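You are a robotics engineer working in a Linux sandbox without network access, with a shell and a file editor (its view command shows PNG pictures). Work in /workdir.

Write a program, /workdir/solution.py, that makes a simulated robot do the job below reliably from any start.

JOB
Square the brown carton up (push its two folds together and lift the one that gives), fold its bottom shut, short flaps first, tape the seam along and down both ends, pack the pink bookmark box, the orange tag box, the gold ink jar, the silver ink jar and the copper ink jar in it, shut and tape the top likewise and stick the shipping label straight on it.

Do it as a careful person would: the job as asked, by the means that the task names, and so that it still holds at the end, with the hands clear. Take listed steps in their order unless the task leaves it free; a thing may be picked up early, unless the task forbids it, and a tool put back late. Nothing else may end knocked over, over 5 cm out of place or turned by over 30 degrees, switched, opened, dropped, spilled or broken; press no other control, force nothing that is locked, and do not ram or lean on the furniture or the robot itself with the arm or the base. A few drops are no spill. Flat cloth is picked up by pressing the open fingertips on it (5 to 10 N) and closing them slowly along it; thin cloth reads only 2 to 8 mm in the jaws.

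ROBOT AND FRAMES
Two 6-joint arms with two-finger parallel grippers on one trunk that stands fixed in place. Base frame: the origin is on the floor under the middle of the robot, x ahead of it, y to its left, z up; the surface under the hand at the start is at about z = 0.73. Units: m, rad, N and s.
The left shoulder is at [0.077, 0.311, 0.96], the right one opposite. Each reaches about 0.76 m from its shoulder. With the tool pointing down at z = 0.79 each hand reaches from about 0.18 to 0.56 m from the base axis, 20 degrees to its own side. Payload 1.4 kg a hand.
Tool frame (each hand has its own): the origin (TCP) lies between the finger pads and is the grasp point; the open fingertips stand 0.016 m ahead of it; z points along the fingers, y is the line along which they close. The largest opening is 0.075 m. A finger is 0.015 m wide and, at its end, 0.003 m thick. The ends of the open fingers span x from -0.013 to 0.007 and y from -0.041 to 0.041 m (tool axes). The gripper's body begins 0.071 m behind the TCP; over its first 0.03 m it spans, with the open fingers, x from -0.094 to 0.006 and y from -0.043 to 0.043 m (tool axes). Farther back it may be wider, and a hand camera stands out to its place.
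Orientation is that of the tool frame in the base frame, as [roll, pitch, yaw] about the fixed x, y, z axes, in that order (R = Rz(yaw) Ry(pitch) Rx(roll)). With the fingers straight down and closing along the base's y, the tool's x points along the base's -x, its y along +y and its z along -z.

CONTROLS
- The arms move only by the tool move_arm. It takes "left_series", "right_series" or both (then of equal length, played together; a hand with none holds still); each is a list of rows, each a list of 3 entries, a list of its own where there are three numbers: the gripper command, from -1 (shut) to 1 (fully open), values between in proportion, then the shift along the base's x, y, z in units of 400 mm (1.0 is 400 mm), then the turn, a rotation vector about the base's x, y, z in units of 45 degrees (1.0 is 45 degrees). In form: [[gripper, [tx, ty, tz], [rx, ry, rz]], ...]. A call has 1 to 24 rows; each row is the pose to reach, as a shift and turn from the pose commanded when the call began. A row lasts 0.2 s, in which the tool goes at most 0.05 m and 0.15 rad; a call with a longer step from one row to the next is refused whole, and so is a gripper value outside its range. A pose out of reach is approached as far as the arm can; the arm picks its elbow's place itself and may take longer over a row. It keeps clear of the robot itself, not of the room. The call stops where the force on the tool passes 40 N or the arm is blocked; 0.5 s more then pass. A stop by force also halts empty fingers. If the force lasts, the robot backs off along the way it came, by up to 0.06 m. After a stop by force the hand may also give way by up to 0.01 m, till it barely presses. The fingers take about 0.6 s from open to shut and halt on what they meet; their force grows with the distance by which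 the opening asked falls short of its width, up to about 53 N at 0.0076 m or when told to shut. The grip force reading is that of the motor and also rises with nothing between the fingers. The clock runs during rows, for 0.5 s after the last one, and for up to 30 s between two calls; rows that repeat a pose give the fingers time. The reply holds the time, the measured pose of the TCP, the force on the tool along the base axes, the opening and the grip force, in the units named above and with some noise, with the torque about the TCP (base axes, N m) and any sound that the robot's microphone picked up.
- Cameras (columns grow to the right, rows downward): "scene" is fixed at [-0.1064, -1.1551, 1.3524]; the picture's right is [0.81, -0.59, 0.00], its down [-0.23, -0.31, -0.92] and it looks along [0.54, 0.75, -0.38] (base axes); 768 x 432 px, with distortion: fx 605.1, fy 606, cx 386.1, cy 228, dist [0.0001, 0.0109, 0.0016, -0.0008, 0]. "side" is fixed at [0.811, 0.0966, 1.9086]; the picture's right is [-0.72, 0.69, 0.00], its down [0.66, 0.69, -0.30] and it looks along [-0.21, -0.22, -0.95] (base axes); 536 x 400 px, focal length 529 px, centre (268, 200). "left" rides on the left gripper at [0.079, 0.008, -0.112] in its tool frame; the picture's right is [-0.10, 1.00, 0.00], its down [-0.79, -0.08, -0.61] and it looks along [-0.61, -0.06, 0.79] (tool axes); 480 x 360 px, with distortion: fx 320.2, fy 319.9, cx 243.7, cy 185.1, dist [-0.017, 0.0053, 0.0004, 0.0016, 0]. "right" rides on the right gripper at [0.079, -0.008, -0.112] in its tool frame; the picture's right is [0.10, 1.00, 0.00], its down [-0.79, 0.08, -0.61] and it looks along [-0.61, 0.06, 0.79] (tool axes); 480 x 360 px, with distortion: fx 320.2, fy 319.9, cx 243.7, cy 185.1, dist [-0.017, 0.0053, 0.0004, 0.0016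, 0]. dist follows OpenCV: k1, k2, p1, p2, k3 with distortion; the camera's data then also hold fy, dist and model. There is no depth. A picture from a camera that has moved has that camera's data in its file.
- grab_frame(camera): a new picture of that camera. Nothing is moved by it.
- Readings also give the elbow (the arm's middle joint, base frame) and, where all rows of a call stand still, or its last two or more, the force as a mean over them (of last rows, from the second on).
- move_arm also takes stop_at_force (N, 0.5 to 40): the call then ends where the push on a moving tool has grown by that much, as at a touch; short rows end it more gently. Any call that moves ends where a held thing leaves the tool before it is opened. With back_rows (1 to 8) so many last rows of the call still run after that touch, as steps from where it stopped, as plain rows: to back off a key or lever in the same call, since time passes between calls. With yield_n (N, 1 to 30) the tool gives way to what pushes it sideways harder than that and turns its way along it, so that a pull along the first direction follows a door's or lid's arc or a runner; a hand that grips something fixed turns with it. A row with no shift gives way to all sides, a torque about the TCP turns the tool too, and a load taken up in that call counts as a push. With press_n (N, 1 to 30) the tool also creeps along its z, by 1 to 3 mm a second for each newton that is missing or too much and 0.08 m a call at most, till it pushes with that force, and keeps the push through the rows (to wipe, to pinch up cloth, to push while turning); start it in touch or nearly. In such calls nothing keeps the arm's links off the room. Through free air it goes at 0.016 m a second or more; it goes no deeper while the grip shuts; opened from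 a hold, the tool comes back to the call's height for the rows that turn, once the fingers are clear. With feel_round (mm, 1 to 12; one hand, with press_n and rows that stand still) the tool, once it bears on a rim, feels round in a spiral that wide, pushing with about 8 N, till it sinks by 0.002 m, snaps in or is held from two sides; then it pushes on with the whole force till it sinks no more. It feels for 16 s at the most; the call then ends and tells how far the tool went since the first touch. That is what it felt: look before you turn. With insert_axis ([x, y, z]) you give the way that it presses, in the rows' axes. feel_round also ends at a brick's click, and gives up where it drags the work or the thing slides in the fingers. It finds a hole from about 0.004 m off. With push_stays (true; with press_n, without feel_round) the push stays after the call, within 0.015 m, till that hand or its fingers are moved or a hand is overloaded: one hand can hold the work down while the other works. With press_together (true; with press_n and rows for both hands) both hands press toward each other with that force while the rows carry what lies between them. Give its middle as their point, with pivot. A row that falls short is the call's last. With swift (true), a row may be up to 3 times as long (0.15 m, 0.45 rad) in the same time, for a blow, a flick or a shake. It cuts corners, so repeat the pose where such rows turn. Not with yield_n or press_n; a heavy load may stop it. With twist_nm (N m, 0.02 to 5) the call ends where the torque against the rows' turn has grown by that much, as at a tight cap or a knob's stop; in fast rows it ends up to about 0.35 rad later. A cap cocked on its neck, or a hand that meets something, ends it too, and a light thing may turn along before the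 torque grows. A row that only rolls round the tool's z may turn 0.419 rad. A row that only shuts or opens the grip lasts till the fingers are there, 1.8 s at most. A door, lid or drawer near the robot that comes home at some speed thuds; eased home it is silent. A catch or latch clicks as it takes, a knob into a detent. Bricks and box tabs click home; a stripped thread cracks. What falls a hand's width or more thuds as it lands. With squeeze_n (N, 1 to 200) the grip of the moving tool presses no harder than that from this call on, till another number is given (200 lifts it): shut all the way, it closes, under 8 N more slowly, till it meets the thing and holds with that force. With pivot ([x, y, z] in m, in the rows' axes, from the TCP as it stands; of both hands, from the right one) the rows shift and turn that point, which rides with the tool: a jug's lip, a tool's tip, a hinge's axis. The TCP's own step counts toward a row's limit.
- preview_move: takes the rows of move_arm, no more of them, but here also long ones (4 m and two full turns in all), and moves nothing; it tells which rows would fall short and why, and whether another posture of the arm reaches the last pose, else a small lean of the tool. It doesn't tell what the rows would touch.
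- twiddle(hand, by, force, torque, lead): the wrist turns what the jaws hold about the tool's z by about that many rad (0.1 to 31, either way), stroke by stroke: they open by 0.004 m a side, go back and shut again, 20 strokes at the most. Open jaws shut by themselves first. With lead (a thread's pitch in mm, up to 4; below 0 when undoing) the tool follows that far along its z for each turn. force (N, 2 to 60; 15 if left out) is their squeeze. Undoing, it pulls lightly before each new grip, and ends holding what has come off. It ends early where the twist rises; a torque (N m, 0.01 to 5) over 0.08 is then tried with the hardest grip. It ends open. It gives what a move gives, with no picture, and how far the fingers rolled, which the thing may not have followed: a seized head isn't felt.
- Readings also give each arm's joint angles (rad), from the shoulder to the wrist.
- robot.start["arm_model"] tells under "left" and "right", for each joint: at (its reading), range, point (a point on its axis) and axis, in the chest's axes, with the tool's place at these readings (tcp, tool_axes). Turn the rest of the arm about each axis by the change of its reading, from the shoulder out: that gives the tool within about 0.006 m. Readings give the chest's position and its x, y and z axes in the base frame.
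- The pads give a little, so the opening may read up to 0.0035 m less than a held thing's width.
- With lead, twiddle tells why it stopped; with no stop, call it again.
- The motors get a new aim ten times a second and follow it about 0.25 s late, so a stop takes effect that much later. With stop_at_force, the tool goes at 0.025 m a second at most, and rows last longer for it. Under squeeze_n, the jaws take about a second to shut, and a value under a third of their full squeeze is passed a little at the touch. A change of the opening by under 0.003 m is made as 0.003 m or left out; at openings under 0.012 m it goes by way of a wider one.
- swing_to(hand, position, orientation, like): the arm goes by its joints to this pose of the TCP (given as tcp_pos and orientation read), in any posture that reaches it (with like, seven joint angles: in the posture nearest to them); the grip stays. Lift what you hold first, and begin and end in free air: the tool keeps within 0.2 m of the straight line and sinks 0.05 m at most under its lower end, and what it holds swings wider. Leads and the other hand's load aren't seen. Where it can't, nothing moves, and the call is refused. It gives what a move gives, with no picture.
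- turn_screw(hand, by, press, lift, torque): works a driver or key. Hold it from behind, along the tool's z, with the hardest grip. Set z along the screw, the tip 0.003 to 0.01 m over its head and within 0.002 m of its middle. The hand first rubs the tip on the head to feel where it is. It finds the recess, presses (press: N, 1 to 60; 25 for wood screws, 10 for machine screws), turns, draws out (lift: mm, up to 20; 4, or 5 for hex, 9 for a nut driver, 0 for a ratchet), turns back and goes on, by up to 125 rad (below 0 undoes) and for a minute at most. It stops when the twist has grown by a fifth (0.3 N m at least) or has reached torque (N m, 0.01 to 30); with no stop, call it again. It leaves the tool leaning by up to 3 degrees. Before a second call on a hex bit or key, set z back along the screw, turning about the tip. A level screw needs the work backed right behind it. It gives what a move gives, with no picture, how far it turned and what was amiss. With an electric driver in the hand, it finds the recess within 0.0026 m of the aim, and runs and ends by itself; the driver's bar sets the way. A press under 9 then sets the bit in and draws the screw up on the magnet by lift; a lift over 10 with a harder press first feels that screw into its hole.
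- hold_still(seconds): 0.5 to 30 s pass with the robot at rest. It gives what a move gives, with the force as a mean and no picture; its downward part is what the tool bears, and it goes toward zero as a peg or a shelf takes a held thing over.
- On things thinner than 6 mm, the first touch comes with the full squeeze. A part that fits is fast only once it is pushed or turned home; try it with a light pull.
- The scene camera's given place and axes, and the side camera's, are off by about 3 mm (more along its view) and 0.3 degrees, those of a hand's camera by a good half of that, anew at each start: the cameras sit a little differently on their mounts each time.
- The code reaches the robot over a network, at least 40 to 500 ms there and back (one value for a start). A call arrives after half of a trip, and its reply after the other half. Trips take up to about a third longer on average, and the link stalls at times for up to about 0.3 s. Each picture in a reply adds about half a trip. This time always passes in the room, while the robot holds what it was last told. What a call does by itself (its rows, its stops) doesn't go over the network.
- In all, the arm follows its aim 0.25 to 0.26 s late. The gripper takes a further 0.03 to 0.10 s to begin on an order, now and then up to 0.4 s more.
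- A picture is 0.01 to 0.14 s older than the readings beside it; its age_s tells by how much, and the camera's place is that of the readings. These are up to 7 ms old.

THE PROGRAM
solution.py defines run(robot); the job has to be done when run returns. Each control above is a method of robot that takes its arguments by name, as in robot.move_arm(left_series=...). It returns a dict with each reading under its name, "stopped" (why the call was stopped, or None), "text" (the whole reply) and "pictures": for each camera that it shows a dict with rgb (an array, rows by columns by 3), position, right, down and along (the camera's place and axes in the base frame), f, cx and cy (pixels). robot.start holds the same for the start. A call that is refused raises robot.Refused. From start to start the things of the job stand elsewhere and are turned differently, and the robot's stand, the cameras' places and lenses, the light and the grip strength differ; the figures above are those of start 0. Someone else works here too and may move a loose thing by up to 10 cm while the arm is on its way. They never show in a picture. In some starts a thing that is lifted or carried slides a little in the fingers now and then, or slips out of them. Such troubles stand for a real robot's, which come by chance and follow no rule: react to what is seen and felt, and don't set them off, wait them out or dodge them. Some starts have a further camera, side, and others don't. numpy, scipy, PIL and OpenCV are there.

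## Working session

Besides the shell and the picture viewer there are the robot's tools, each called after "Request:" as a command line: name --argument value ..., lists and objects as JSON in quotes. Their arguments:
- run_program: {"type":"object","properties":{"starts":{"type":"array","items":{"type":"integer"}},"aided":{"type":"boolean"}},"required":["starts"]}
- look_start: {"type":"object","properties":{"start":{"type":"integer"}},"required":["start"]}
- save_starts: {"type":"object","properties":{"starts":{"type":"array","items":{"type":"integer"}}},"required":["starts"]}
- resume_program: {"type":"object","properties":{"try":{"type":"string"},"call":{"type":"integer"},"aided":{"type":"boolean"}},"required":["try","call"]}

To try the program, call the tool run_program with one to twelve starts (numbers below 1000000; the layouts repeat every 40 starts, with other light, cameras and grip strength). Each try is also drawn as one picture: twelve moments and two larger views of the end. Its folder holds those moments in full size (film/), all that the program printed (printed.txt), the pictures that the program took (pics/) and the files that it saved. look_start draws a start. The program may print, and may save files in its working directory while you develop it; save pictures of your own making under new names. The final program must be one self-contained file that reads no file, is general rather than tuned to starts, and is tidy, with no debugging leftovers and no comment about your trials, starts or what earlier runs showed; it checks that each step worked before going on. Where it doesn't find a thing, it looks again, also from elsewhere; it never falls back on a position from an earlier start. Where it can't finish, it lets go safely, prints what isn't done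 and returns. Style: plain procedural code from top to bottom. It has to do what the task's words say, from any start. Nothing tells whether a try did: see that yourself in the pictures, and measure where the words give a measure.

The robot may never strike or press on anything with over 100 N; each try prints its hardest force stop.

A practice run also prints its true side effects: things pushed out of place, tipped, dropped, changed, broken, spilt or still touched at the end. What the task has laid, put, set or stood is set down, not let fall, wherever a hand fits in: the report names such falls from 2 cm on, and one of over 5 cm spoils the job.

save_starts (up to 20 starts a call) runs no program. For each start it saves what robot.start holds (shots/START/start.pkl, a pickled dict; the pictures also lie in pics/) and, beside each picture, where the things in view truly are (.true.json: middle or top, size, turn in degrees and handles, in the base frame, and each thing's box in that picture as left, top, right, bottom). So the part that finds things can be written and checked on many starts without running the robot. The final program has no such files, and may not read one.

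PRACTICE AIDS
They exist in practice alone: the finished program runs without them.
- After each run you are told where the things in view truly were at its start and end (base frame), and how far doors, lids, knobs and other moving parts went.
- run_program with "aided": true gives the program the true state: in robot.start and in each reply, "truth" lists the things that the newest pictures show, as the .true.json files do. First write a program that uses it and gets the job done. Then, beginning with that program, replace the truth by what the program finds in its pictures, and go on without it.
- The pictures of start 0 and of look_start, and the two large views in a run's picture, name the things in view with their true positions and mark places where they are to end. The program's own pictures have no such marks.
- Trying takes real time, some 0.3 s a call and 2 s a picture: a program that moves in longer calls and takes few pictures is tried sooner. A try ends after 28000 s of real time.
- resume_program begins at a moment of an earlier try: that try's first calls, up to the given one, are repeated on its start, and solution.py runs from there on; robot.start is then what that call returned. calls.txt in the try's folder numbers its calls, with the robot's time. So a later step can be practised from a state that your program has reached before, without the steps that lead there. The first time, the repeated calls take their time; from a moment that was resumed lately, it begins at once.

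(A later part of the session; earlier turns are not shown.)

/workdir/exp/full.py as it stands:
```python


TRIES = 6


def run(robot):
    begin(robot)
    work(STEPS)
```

```bash
cd /workdir && wc -l src/*.py exp/common.py exp/full.py && cat src/base.py
```

```text
   614 src/base.py
    75 src/carton.py
    74 src/dbg.py
   239 src/flaps.py
   212 src/gun.py
   126 src/label.py
    74 src/main.py
   191 src/pack.py
   264 src/see.py
   230 src/square.py
   142 src/survey.py
   272 src/things.py
   116 src/turn.py
    53 exp/common.py
     8 exp/full.py
  2690 total
import numpy as np
import cv2
from scipy.ndimage import map_coordinates
from scipy.optimize import least_squares
from scipy.spatial.transform import Rotation

S = {}
HANDS = ('left', 'right')
OTHER = {'left': 'right', 'right': 'left'}
EX, EY, EZ = np.eye(3)
TABLE = 0.73
LOW = np.array([-2.58, -1.535, 0.035, -1.535, -1.535, -2.059])
HIGH = np.array([2.58, 2.059, 3.05, 1.535, 1.535, 2.059])
DRAG = np.radians([0.42, 1.0, 1.0, 1.0, 1.1, 0.85])
STIFF = np.array([80.0, 80.0, 80.0, 10.0, 10.0, 10.0])
TIP = np.array([0.001, 0.0, 0.016])
TIP_CORNERS = np.array([[x, y, 0.016] for x in (-0.004, 0.007) for y in (-0.002, 0.002)])


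class Trouble(Exception):
    pass


# ---------------------------------------------------------------- geometry

def vec(*a):
    return np.array(a, float)


def unit(v):
    v = np.asarray(v, float)
    return v / np.linalg.norm(v)


def heading(deg):
    return vec(np.cos(np.radians(deg)), np.sin(np.radians(deg)), 0)


def bearing(v):
    return np.degrees(np.arctan2(v[1], v[0]))


def wrap(deg, period=360):
    return (deg + period / 2) % period - period / 2


def from_rotvec(v):
    a = np.sqrt(v[0] * v[0] + v[1] * v[1] + v[2] * v[2])
    if a < 1e-12:
        return np.eye(3)
    K = np.array([[0, -v[2], v[1]], [v[2], 0, -v[0]], [-v[1], v[0], 0]]) / a
    return np.eye(3) + np.sin(a) * K + (1 - np.cos(a)) * K @ K


def rot(axis, deg):
    return from_rotvec(unit(axis) * np.radians(deg))


def turns(axis, a):
    """Rotations about base axis number axis, for an array of angles."""
    M, i, j = np.zeros(np.shape(a) + (3, 3)), (axis + 1) % 3, (axis + 2) % 3
    M[..., axis, axis] = 1
    M[..., i, i] = M[..., j, j] = np.cos(a)
    M[..., j, i], M[..., i, j] = np.sin(a), -np.sin(a)
    return M


def rotvec(R):
    return Rotation.from_matrix(R).as_rotvec()


def cross(a, b):
    return vec(a[1] * b[2] - a[2] * b[1], a[2] * b[0] - a[0] * b[2], a[0] * b[1] - a[1] * b[0])


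def frame(z, x):
    z = unit(z)
    x = unit(np.asarray(x, float) - z * np.dot(x, z))
    return np.stack([x, cross(z, x), z], 1)


def between(a, b, t):
    return a[0] + (b[0] - a[0]) * t, from_rotvec(rotvec(b[1] @ a[1].T) * t) @ a[1]


def shifted(a, by):
    return a[0] + by, a[1]


def within(outer, inner):
    return outer[0] + outer[1] @ inner[0], outer[1] @ inner[1]


def tip_at(p, R, tip=TIP):
    return np.asarray(p, float) - R @ tip, R


def touching(p, R, into):
    """The tool pose whose shut fingertips just meet a surface at p, pressing along into."""
    ahead = ((TIP_CORNERS - TIP) @ (into @ R)[..., None]).max(-2)
    return p - ahead * into - R @ TIP, R


# ---------------------------------------------------------------- the arms' model

def shoulder(hand):
    return vec(0.06, 0.3 if hand == 'left' else -0.3, 0.96)


def links(hand, q):
    """Elbow, wrist and tool pose of the nominal arm at these joint angles."""
    turn, upper, lower = turns(2, q[..., 0]), q[..., 1, None], q[..., 1, None] + q[..., 2, None] - 0.2402
    ahead = turn[..., 0]
    elbow = shoulder(hand) + (0.02 + 0.264 * np.sin(upper)) * ahead + 0.264 * np.cos(upper) * EZ
    wrist = elbow + 0.2522 * (np.sin(lower) * ahead + np.cos(lower) * EZ)
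    link = turn @ turns(1, q[..., 1] + q[..., 2] + q[..., 3] - np.pi / 2)
    R = (link @ turns(2, q[..., 4]) @ turns(0, q[..., 5]))[..., ::-1] * vec(-1, 1, 1)
    return elbow, wrist, wrist + 0.074 * link[..., 0] + 0.1663 * R[..., 2] + 0.044 * R[..., 0], R


def forward(hand, q):
    return links(hand, q)[2:]


def inverse(hand, p, R):
    """The joint angles of the nominal arm for a tool pose; the elbow comes out beyond straight where it is too far."""
    x, z = R[..., 0], R[..., 2]
    w = p - 0.1663 * z - 0.044 * x - shoulder(hand)
    q1 = np.arctan2(w[..., 1], w[..., 0])
    turn = turns(2, q1)
    q5 = np.arcsin(np.clip((z * turn[..., 1]).sum(-1), -1, 1))
    pitch = (np.arctan2(-z[..., 2], (z * turn[..., 0]).sum(-1)) + 2) % (2 * np.pi) - 2
    link = turn @ turns(1, pitch) @ turns(2, q5)
    q6 = np.arctan2((x * link[..., 1]).sum(-1), -(x * link[..., 2]).sum(-1))
    r, h = np.hypot(w[..., 0], w[..., 1]) - 0.02 - 0.074 * np.cos(pitch), w[..., 2] + 0.074 * np.sin(pitch)
    c = (r * r + h * h - 0.264 ** 2 - 0.2522 ** 2) / (2 * 0.264 * 0.2522)
    bend = np.where(c < 1, np.arccos(np.clip(c, -1, 1)), 1 - c)
    q2 = np.arctan2(r, h) - np.arctan2(0.2522 * np.sin(bend), 0.264 + 0.2522 * np.cos(bend))
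    q3 = bend + 0.2402
    return np.stack([q1, q2, q3, pitch - (q2 + q3 - np.pi / 2), q5, q6], -1)


def true_pose(hand, q, fault=None):
    """Where the tool really is at these joint readings, given the arm's joint offsets and the shift and tilt of its base."""
    fault = S['fault'][hand] if fault is None else fault
    p, R = forward(hand, q + fault[:6])
    B = from_rotvec(vec(fault[9], fault[10], 0))
    return shoulder(hand) + (p - shoulder(hand)) @ B.T + fault[6:9], B @ R


def joints(hand, p, R):
    """The joint readings that bring the tool to a true pose."""
    fault = S['fault'][hand]
    B = from_rotvec(vec(-fault[9], -fault[10], 0))
    return inverse(hand, shoulder(hand) + (p - fault[6:9] - shoulder(hand)) @ B.T, B @ R) - fault[:6]


def strain(hand, q, force, point):
    """How far the soft joints must be led for a point of the tool to push with this force."""
    p, R = forward(hand, q + np.vstack([np.zeros(6), np.eye(6) * 1e-4]))
    tips = p + R @ point
    return (tips[1:] - tips[0]) @ force / 1e-4 / STIFF


def sag(hand, q, push):
    return strain(hand, q, push, S['point'][hand]) + strain(hand, q, S['load'][hand][3] * EZ, S['load'][hand][:3])


def lead(hand, at, force, point=TIP):
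    """How far the tool's aim must lie beyond a pose for a point of it to push with this force."""
    q = joints(hand, *at)
    return np.linalg.norm(forward(hand, q + strain(hand, q, force, point))[0] - forward(hand, q)[0])


def slack(q):
    """How far the joints stay from their ends (rad); below 0 they are out of range."""
    return np.minimum(np.minimum(q - LOW, HIGH - q).min(-1), q[..., 2] - 0.45)


def room(hand, p, R):
    return slack(joints(hand, p, R))


def read_pose(hand, reply=None):
    r = reply or S['last']
    return vec(*r[hand + '_tcp_pos']), Rotation.from_euler('xyz', r[hand + '_orientation']).as_matrix()


def read_joints(hand):
    return inverse(hand, *read_pose(hand))


def pose(hand):
    return true_pose(hand, read_joints(hand))


def goal(hand):
    return true_pose(hand, S['want'][hand])


def tip(hand):
    p, R = pose(hand)
    return p + R @ S['point'][hand]


def lag(hand):
    p, R = goal(hand)
    return np.linalg.norm(tip(hand) - p - R @ S['point'][hand])


def width(hand):
    return S['last'][hand + '_gripper_width']


# ---------------------------------------------------------------- moving

def begin(robot):
    S.update(robot=robot, last=robot.start, things={}, at={}, maybe=[], taken={}, packed=[], astray=set(), attempt=0, heard='', cast={}, nudge={}, fixed=[name for name in robot.start['pictures'] if name not in HANDS])
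    for key in ('aim', 'want'):
        S[key] = {h: read_joints(h) for h in HANDS}
    for key, n in (('fault', 11), ('way', 6), ('trim', 6), ('push', 3), ('load', 4), ('held', (0, 4))):
        S[key] = {h: np.zeros(n) for h in HANDS}
    S['grip'] = {h: 1.0 for h in HANDS}
    S['point'] = {h: TIP for h in HANDS}


def steps(a, b, step, turn):
    return max(1, int(np.ceil(max(np.linalg.norm(b[0] - a[0]) / step, np.linalg.norm(rotvec(b[1] @ a[1].T)) / turn))))


def play(plan, **options):
    """Runs equally long lists of (joint angles, push) for one hand or both, leading each joint by its friction and load."""
    aims = {}
    for h, path in plan.items():
        if min(slack(q) for q, _ in path) < min(0.02, slack(S['want'][h]) - 0.03):
            raise Trouble('a pose is out of the %s arm\'s reach' % h)
    for h, path in plan.items():
        aims[h] = [forward(h, S['aim'][h])]
        for q, push in path:
            S['way'][h] = np.clip(S['way'][h] + (q - S['want'][h]) / 0.005, -1, 1)
            S['trim'][h] = S['trim'][h] * np.exp(-np.abs(q - S['want'][h]).max() / 0.6)
            more = DRAG * S['way'][h] + S['trim'][h] + sag(h, q, push)
            aims[h].append(forward(h, np.clip(q + more, np.maximum(LOW + 0.01, vec(-9, -9, 0.3, -9, -9, -9)), HIGH - 0.01)))
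            S['want'][h], S['push'][h] = q, push
    rows = []
    for i in range(len(path)):
        n = max(steps(a[i], a[i + 1], 0.049, 0.147) for a in aims.values())
        rows += [{h: between(a[i], a[i + 1], (k + 1) / n) for h, a in aims.items()} for k in range(n)]
    for i in range(0, len(rows), 24):
        series = {}
        for h in plan:
            p0, R0 = forward(h, S['aim'][h])
            series[h + '_series'] = [[float(S['grip'][h]), ((row[h][0] - p0) / 0.4).tolist(), (rotvec(row[h][1] @ R0.T) / (np.pi / 4)).tolist()]
                                     for row in rows[i:i + 24]]
            S['aim'][h] = inverse(h, *rows[i:i + 24][-1][h])
        reply = S['last'] = S['robot'].move_arm(**series, **options)
        trace(reply, plan)
        S['heard'] += str(reply.get('heard'))
        if reply['stopped'] or 'out of reach' in reply['text']:
            take_stock(plan, reply['stopped'])
            return False
    return True


def take_stock(moved, stopped):
    """After a call has ended early. A stop takes the lead off both arms, so the one that stood by has to press down anew."""
    for hand in HANDS:
        q = read_joints(hand)
        if stopped:
            S['aim'][hand] = q
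        elif hand in moved:
            S['aim'][hand] = q + DRAG * np.sign(S['aim'][hand] - q) + sag(hand, q, S['push'][hand])
            S['astray'].add(hand)
        if hand in moved:
            S['want'][hand] = q
            for key in ('way', 'trim', 'push'):
                S[key][hand] = S[key][hand] * 0
    for hand in HANDS:
        if stopped and S['push'][hand].any():
            S['push'][hand] = S['push'][hand] * EZ
            stay(hand)
    S['last']['stopped'] = stopped


def anchor(hand):
    """Gives a hand in free air its aim outright, since rows only shift the aim and it is not known exactly once a row has fallen short."""
    p, R = forward(hand, S['aim'][hand])
    try:
        S['last'] = S['robot'].swing_to(hand=hand, position=p.tolist(), orientation=Rotation.from_matrix(R).as_euler('xyz').tolist(),
                                        like=S['last'][hand + '_joint angles'])
    except S['robot'].Refused as why:
        log('anchor refused', why)
        return
    log('anchor', hand)
    trace(S['last'], [hand])
    S['astray'].discard(hand)
    if S['last']['stopped']:
        take_stock([hand], S['last']['stopped'])


def move(step=0.03, turn=0.12, rest=1, options=None, **ways):
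    """Moves one hand or both along straight lines through lists of (place, axes) or (place, axes, push); two lists go together."""
    count, plan = max(len(w) for w in ways.values()), {h: [] for h in ways}
    for h, way in ways.items():
        way = [goal(h) + (S['push'][h],)] + list(way) + [way[-1]] * (count - len(way))
        for i in range(count):
            way[i + 1] = (tuple(way[i + 1]) + way[i][2:])[:3]
        ways[h] = way
    for i in range(count):
        n = max(max(steps(w[i], w[i + 1], step, turn), int(np.ceil(np.linalg.norm(w[i + 1][2] - w[i][2]) / 2))) for w in ways.values())
        for h, w in ways.items():
            plan[h] += [(joints(h, *between(w[i], w[i + 1], t)), w[i][2] + (w[i + 1][2] - w[i][2]) * t) for t in np.arange(1, n + 1) / n]
    return play({h: path + path[-1:] * rest for h, path in plan.items()}, **(options or {}))


def go(hand, *poses, **kw):
    return move(**{hand: poses}, **kw)


def must(done, what):
    if not done:
        raise Trouble(what)


def push(**forces):
    return move(**{h: [goal(h) + (f,)] for h, f in forces.items()})


def press(hand, at, force):
    """Presses down at a pose with as much of a force as the soft arm gives without taking itself for blocked."""
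    force = min(force, force * 0.075 / (lead(hand, at, -force * EZ, S['point'][hand]) + 1e-9))
    must(any(go(hand, at + (-share * force * EZ,), step=0.01) for share in (1, 0.7)), 'the %s hand cannot press there' % hand)


def stay(*hands, rows=2, **options):
    return play({h: [(S['want'][h], S['push'][h])] * rows for h in hands}, **options)


def settle(*hands, tol=0.0015, tries=3):
    """Leads the joints of hands in free air on till they stand where they are wanted."""
    for _ in range(tries):
        off = [h for h in hands if lag(h) > tol]
        if not off:
            return
        for h in off:
            miss = S['want'][h] - read_joints(h)
            miss[np.abs(miss) < 0.002] = 0
            way = S['way'][h]
            S['trim'][h] = np.clip(S['trim'][h] + 0.8 * miss * np.abs(way), -0.12, 0.12)
            S['way'][h] = np.where(miss == 0, way, np.sign(miss) * np.where(way * miss > 0, 1, 0.7))
        stay(*off)


def open_to(hand, opening):
    """Sets the opening that the fingers take with the next move."""
    S['grip'][hand] = np.clip(opening / 0.0375 - 1, -1, 1)


def grip(hand, opening, rows=3, **options):
    open_to(hand, opening)
    stay(hand, rows=rows, **options)
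    return width(hand)


# ---------------------------------------------------------------- planning

def box(middle, axes, half):
    return np.asarray(middle, float), axes, np.asarray(half, float)


def obstacles(*but):
    """The table, the robot's trunk and the known things as boxes, without those named."""
    fixed = [box([0.7, 0, TABLE - 0.2], np.eye(3), [0.55, 2, 0.2]), box([-0.12, 0, 0.59], np.eye(3), [0.3, 0.42, 0.3]),
             box([-0.19, 0, 0.9], np.eye(3), [0.3, 0.35, 0.1])]
    return fixed + [b for name, boxes in S['things'].items() if name not in but for b in boxes]


def hand_shape(hand, opening=None):
    """Balls that cover a hand and what it holds: tool x, y, z, radius and the gap that each should keep."""
    half = ((S['grip'][hand] + 1) * 0.0375 if opening is None else opening) / 2
    balls = []
    for d in np.arange(0.012, 0.088, 0.005):
        thick = 0.002 + 0.176 * d + 0.18 * max(0, d - 0.025)
        balls += [[x, y, 0.016 - d, 0, 0.13 * d] for x in (0.007, -0.004 - 0.9 * d) for y in (-half - thick, half + thick)]
    balls += [[0.002 - 0.45 * d, side * (half + 0.36 * d - 0.012), 0.016 - d, 0.01, 0.008] for d in (0.05, 0.072) for side in (-1, 1)]
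    balls += [[x, y, -0.086, 0.016, 0.012] for x in (-0.08, -0.056, -0.032, -0.008) for y in (-0.03, 0, 0.03)]
    balls += [[0.079, 0, -0.115, 0.02, 0.012], [0.05, 0, -0.125, 0.01, 0.012], [0.02, 0, -0.13, 0.012, 0.012]]
    balls += [[-0.044, 0, z, 0.036, 0.015] for z in (-0.125, -0.166, -0.2)]
    return np.vstack([balls, np.c_[S['held'][hand], np.full(len(S['held'][hand]), 0.012)]])


def arm_balls(hand, q, shape):
    """The middles of the balls of a hand and its arm at joint readings q, with their radii and gaps."""
    p, R = true_pose(hand, q)
    q = q + S['fault'][hand][:6]
    elbow, wrist = links(hand, q)[:2]
    link = turns(2, q[..., 0]) @ turns(1, q[..., 1] + q[..., 2] + q[..., 3] - np.pi / 2)
    motor = [wrist + link @ vec(x, 0, z) for x, z in ((0.074, 0.052), (0.074, 0.084), (0.035, 0.03))]
    arm = np.stack(motor + [wrist + (elbow - wrist) * t for t in (0, 0.25, 0.5, 0.75, 1)] + [elbow + (shoulder(hand) - elbow) * t for t in (0.2, 0.4)], -2)
    middles = np.concatenate([p[..., None, :] + shape[:, :3] @ R.swapaxes(-1, -2), arm], -2)
    return middles, np.r_[shape[:, 3], [0.033] * 3, [0.045] * 4, [0.06, 0.06, 0.05]], np.r_[shape[:, 4], [0.02] * 10]


def gaps(middles, boxes):
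    """The distance of points from the nearest box; below 0 inside."""
    flat = middles.reshape(-1, 3).astype(np.float32)
    best = np.full(len(flat), np.inf, np.float32)
    for middle, axes, half in boxes:
        d = np.abs(flat @ axes.astype(np.float32) - (middle @ axes).astype(np.float32)) - half.astype(np.float32)
        outside = np.maximum(d, 0)
        best = np.minimum(best, np.sqrt(np.einsum('ij,ij->i', outside, outside)) + np.minimum(np.maximum(np.maximum(d[:, 0], d[:, 1]), d[:, 2]), 0))
    return best.reshape(middles.shape[:-1])


def apart(middles, hand, q):
    """The distance of points from an arm that stands at q."""
    others, radii, _ = arm_balls(hand, q, hand_shape(hand))
    keep = np.r_[np.arange(0, 64, 7), np.arange(64, len(radii))]
    d = np.sqrt(np.maximum((middles ** 2).sum(-1)[..., None] - 2 * middles @ others[keep].T + (others[keep] ** 2).sum(-1), 0))
    return (d - np.maximum(radii[keep], 0.012)).min(-1)


def crowding(hand, q, other):
    """The least distance from the axis of one hand to that of the other arm; the robot stops where it falls to about 0.12."""
    lines = []
    for h, angles in ((hand, q), (OTHER[hand], other)):
        elbow, wrist, p, R = links(h, angles)
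        lines.append([np.stack([p, p + R @ vec(-0.044, 0, -0.086), p + R @ vec(-0.044, 0, -0.166)], -2)[..., None, :],
                      np.stack([elbow + (end - elbow) * t for end in (wrist, shoulder(h)) for t in np.arange(0, 0.9, 0.2)], -2)[..., None, :, :]])
    return np.minimum(*[np.linalg.norm(a[0] - b[1], axis=-1).min((-2, -1)) for a, b in (lines, lines[::-1])])


def give(hand, p, R, force):
    """About how far the soft wrist gives when the tool pushes with a force."""
    lever = p - links(hand, joints(hand, p, R))[1]
    return np.linalg.norm(np.cross(lever, force), axis=-1) * np.linalg.norm(lever, axis=-1) / STIFF[3]


def tool_axes():
    """Orientations of the tool all over the lower half of the sphere."""
    if 'axes' not in S:
        S['axes'] = np.array([rot(heading(az + 90), -tilt) @ frame(-EZ, heading(spin))
                              for tilt in range(0, 91, 10) for az in np.linspace(0, 360, int(24 * np.sin(np.radians(tilt))) + 1, endpoint=False)
                              for spin in range(0, 360, 20)])
    return S['axes']


def pose_costs(hand, p, R, boxes, other=None, opening=None, soft=()):
    """What speaks against each of many tool poses: joints near their ends, boxes and the other arm too near.
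    The fingers' ends may touch the soft boxes."""
    q = joints(hand, p, R)
    free = slack(q)
    cost, ok = np.full(len(q), np.inf), free > 0.08
    if ok.any():
        middles, radii, gap = arm_balls(hand, q[ok], hand_shape(hand, opening))
        d = gaps(middles, boxes)
        if len(soft):
            d[:, 12:] = np.minimum(d[:, 12:], gaps(middles[:, 12:], soft) + 0.003)
        wrist = np.linalg.norm((middles[:, -7] - shoulder(hand))[:, :2], axis=1)
        cost[ok] = (np.maximum(0.45 - free[ok], 0) / 0.25) ** 2 + (np.maximum(0.16 - wrist, 0) / 0.03) ** 2
        cost[ok] += (np.maximum(0.16 - np.linalg.norm(middles[:, 64:86] - shoulder(hand), axis=-1).min(-1), 0) / 0.02) ** 2
        if other is not None:
            d = np.minimum(d, apart(middles, OTHER[hand], other) - 0.01)
            cost[ok] += (np.maximum(0.16 - crowding(hand, q[ok], other), 0) / 0.01) ** 2
        clear = ((d - radii) / gap).min(-1)
        cost[ok] += (np.maximum(1.3 - clear, 0) / 0.6) ** 2 + (np.maximum(0.5 - clear, 0) / 0.12) ** 2
    return cost


def touches(at, into, **more):
    """A stage at which the shut fingertips meet a surface."""
    return dict(poses=touching(at, tool_axes(), into), opening=0, **more)


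def pinches(at, normal, opening, **more):
    """A stage at which the fingers close along a normal."""
    first = frame(cross(normal, vec(0.3, 0.2, 1)), normal)[:, [1, 0, 2]] * vec(-1, 1, 1)
    R = np.array([rot(normal, a) @ first * flip for a in range(0, 360, 5) for flip in (vec(1, 1, 1), vec(-1, -1, 1))])
    return dict(poses=(np.tile(at, (len(R), 1)), R), opening=opening, **more)


def plan(hand, stages):
    """Picks a tool pose for each stage, so that the hand keeps clear and turns little.
    A stage holds poses, opening and boxes, and perhaps soft (boxes), other (the other arm's joints),
    off (a shift that the tool must be able to make), force (with which it is to push) and extra (a cost for each pose)."""
    layers = []
    for stage in stages:
        p, R = stage['poses']
        cost = (give(hand, p, R, stage.get('force', np.zeros(3))) / 0.02) ** 2 + stage.get('extra', 0)
        for at in [p] + ([p + stage['off']] if 'off' in stage else []):
            cost = cost + pose_costs(hand, at, R, stage['boxes'], stage.get('other'), stage['opening'], stage.get('soft', ()))
        keep = np.argsort(cost)[:500]
        keep = keep[cost[keep] < 60]
        if not len(keep):
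            return None, np.inf
        total, came = cost[keep], None
        if layers:
            before, sofar, _ = layers[-1]
            swing = np.arccos(np.clip((R[keep].reshape(-1, 9) @ before[1].reshape(-1, 9).T - 1) / 2, -1, 1))
            options = sofar + (swing / 0.5) ** 2 + 0.6 * swing + 100 * (swing > 0.9)
            came, total = options.argmin(1), total + options.min(1)
        layers.append(((p[keep], R[keep]), total, came))
    k, poses = layers[-1][1].argmin(), []
    cost = layers[-1][1][k]
    for (p, R), _, came in layers[::-1]:
        poses.insert(0, (p[k], R[k]))
        k = k if came is None else came[k]
    return poses, cost


def easiest(hand, ways, boxes, opening=None):
    """Of (extra cost, list of poses), the list that the arm can follow most easily, with its cost."""
    p, R = [np.array([at[i] for _, way in ways for at in way]) for i in (0, 1)]
    costs = pose_costs(hand, p, R, boxes, None, opening).reshape(len(ways), -1).max(1) + [extra for extra, _ in ways]
    return ways[costs.argmin()][1], costs.min()


def joint_line(corners, step):
    path = [corners[0][None]]
    for a, b in zip(corners, corners[1:]):
        n = int(np.abs(b - a).max() / step) + 1
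        path.append(a + (b - a) * np.arange(1, n + 1)[:, None] / n)
    return np.vstack(path)


def travel(hand, target, roughly=False):
    """Takes a hand by its joints to a pose, on a way that keeps clear of the things and of the other arm.
    Where the robot will not go the whole way, it tries another; roughly, it is content with as far as it got."""
    for k in range(3):
        arrived = play({hand: [(q, np.zeros(3)) for q in free_way(hand, joints(hand, *target), k)]})
        if arrived and (hand in S['astray'] or (lag(hand) > 0.008 and hand not in S['taken'])):
            anchor(hand)
        if arrived or roughly:
            return
        must(not S['last']['stopped'], 'the %s arm was stopped on its way' % hand)
    raise Trouble('the %s arm does not get where it should' % hand)


def free_way(hand, q1, seed):
    """Joint angles that lead to q1 clear of everything; with seed 0, the straight way is among those tried."""
    boxes, shape = obstacles(), hand_shape(hand)
    shape = np.vstack([shape, np.r_[TIP, 0.008, 0]])

    def clearance(q):
        (middles, radii, _), other = arm_balls(hand, q, shape), S['want'][OTHER[hand]]
        return np.minimum((np.minimum(gaps(middles, boxes), apart(middles, OTHER[hand], other) - 0.01) - radii).min(-1), crowding(hand, q, other) - 0.125)

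    q0 = S['want'][hand]
    ends = np.maximum(clearance(np.array([q0, q1])), 0.004)
    ways, chance = [[q0, q1]][seed:], np.random.default_rng(seed)
    for k in range(80 * seed, 300):
        lift = [vec(0, -chance.uniform(0, 0.25 + k / 300), 0, 0, 0, 0) + chance.normal(0, 0.04 + k / 900, 6) for _ in range(2)]
        t = chance.uniform(0, 0.4, 2) * (k % 2)
        ways.append([q0, q0 + (q1 - q0) * t[0] + lift[0], q1 + (q0 - q1) * t[1] + lift[1], q1])
    best = -np.inf, None
    for way in sorted(ways, key=lambda w: np.linalg.norm(np.diff(w, axis=0), axis=1).sum()):
        q = joint_line(way, 0.04)[1:]
        if slack(q).min() < min(0.08, slack(q0), slack(q1)):
            continue
        need = np.minimum(0.03, np.minimum(ends[0] - 0.003 + 0.06 * np.abs(q - q0).max(1), ends[1] - 0.003 + 0.06 * np.abs(q - q1).max(1)))
        best = max(best, ((clearance(q) - need).min(), way), key=lambda b: b[0])
        if best[0] >= 0:
            break
    log('travel', hand, round(best[0], 3), ends.round(3))
    if best[0] < -0.02:
        raise Trouble('the %s arm finds no free way' % hand)
    q = joint_line(best[1], 0.1)
    if hand in S['taken']:
        # What is carried is kept low, so that it does not fall far if it slips.
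        (p, R), i = true_pose(hand, q), np.arange(len(q))
        lower = joints(hand, p - np.arange(0, 0.2, 0.01)[:, None, None] * EZ, R)
        depth = ((clearance(lower[1:]) > 0.035) & (slack(lower[1:]) > 0.15)).cumprod(0).sum(0) * (i > 0) * (i < i[-1])
        q = lower[(depth + 3 * np.abs(i - i[:, None])).min(1), i]
    return list(q[1:]) + [q1]


def let_off(hand):
    """Notes that a hand holds nothing."""
    S['held'][hand], S['load'][hand] = np.zeros((0, 4)), np.zeros(4)
    S['taken'].pop(hand, None)


def withdraw(hand, by, step=0.03):
    """Shifts the fingertips, leaning the tool as far as the arm needs to get there."""
    p, R = goal(hand)
    axis = cross(p - shoulder(hand), EZ)
    poses = [tip_at(p + R @ TIP + by, rot(axis, lean) @ R) for lean in (0, 6, -6, 12, -12, 18, 26, 34)]
    return go(hand, max(poses, key=lambda pose: min(room(hand, *pose), 0.15)) + (np.zeros(3),), step=step)


def park(hand):
    way = heading(10 if hand == 'left' else -25)
    travel(hand, tip_at(shoulder(hand) + 0.33 * way + 0.03 * EZ, frame(0.5 * way - EZ, -way)))


def camera_mount(hand):
    """The hand camera's place and its axes (right, down, along) in the tool frame."""
    s = 1 if hand == 'left' else -1
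    right, along = vec(-0.10 * s, 1, 0), unit(vec(-0.61, -0.06 * s, 0.79))
    right = unit(right - along * (right @ along))
    return vec(0.079, 0.008 * s, -0.112), np.stack([right, cross(along, right), along], 1)


def aim_camera(hand, target, toward, distance):
    """Brings a hand's camera to look at a target, as nearly along toward as the arm allows."""
    at, axes = camera_mount(hand)
    sight = unit(axes @ vec(0, -0.22, 1))
    R = np.concatenate([tool_axes()] * 3)
    far = distance * np.repeat([1, 0.85, 1.2], len(tool_axes()))
    p = target - far[:, None] * (R @ sight) - R @ at
    cost = pose_costs(hand, p, R, obstacles(), S['want'][OTHER[hand]], 0.075) + 12 * (1 - R @ sight @ unit(toward)) + np.abs(far / distance - 1) * 2
    i = cost.argmin()
    log('aim', hand, cost[i].round(1), (R[i] @ sight).round(2), far[i])
    travel(hand, (p[i], R[i]), roughly=True)
```

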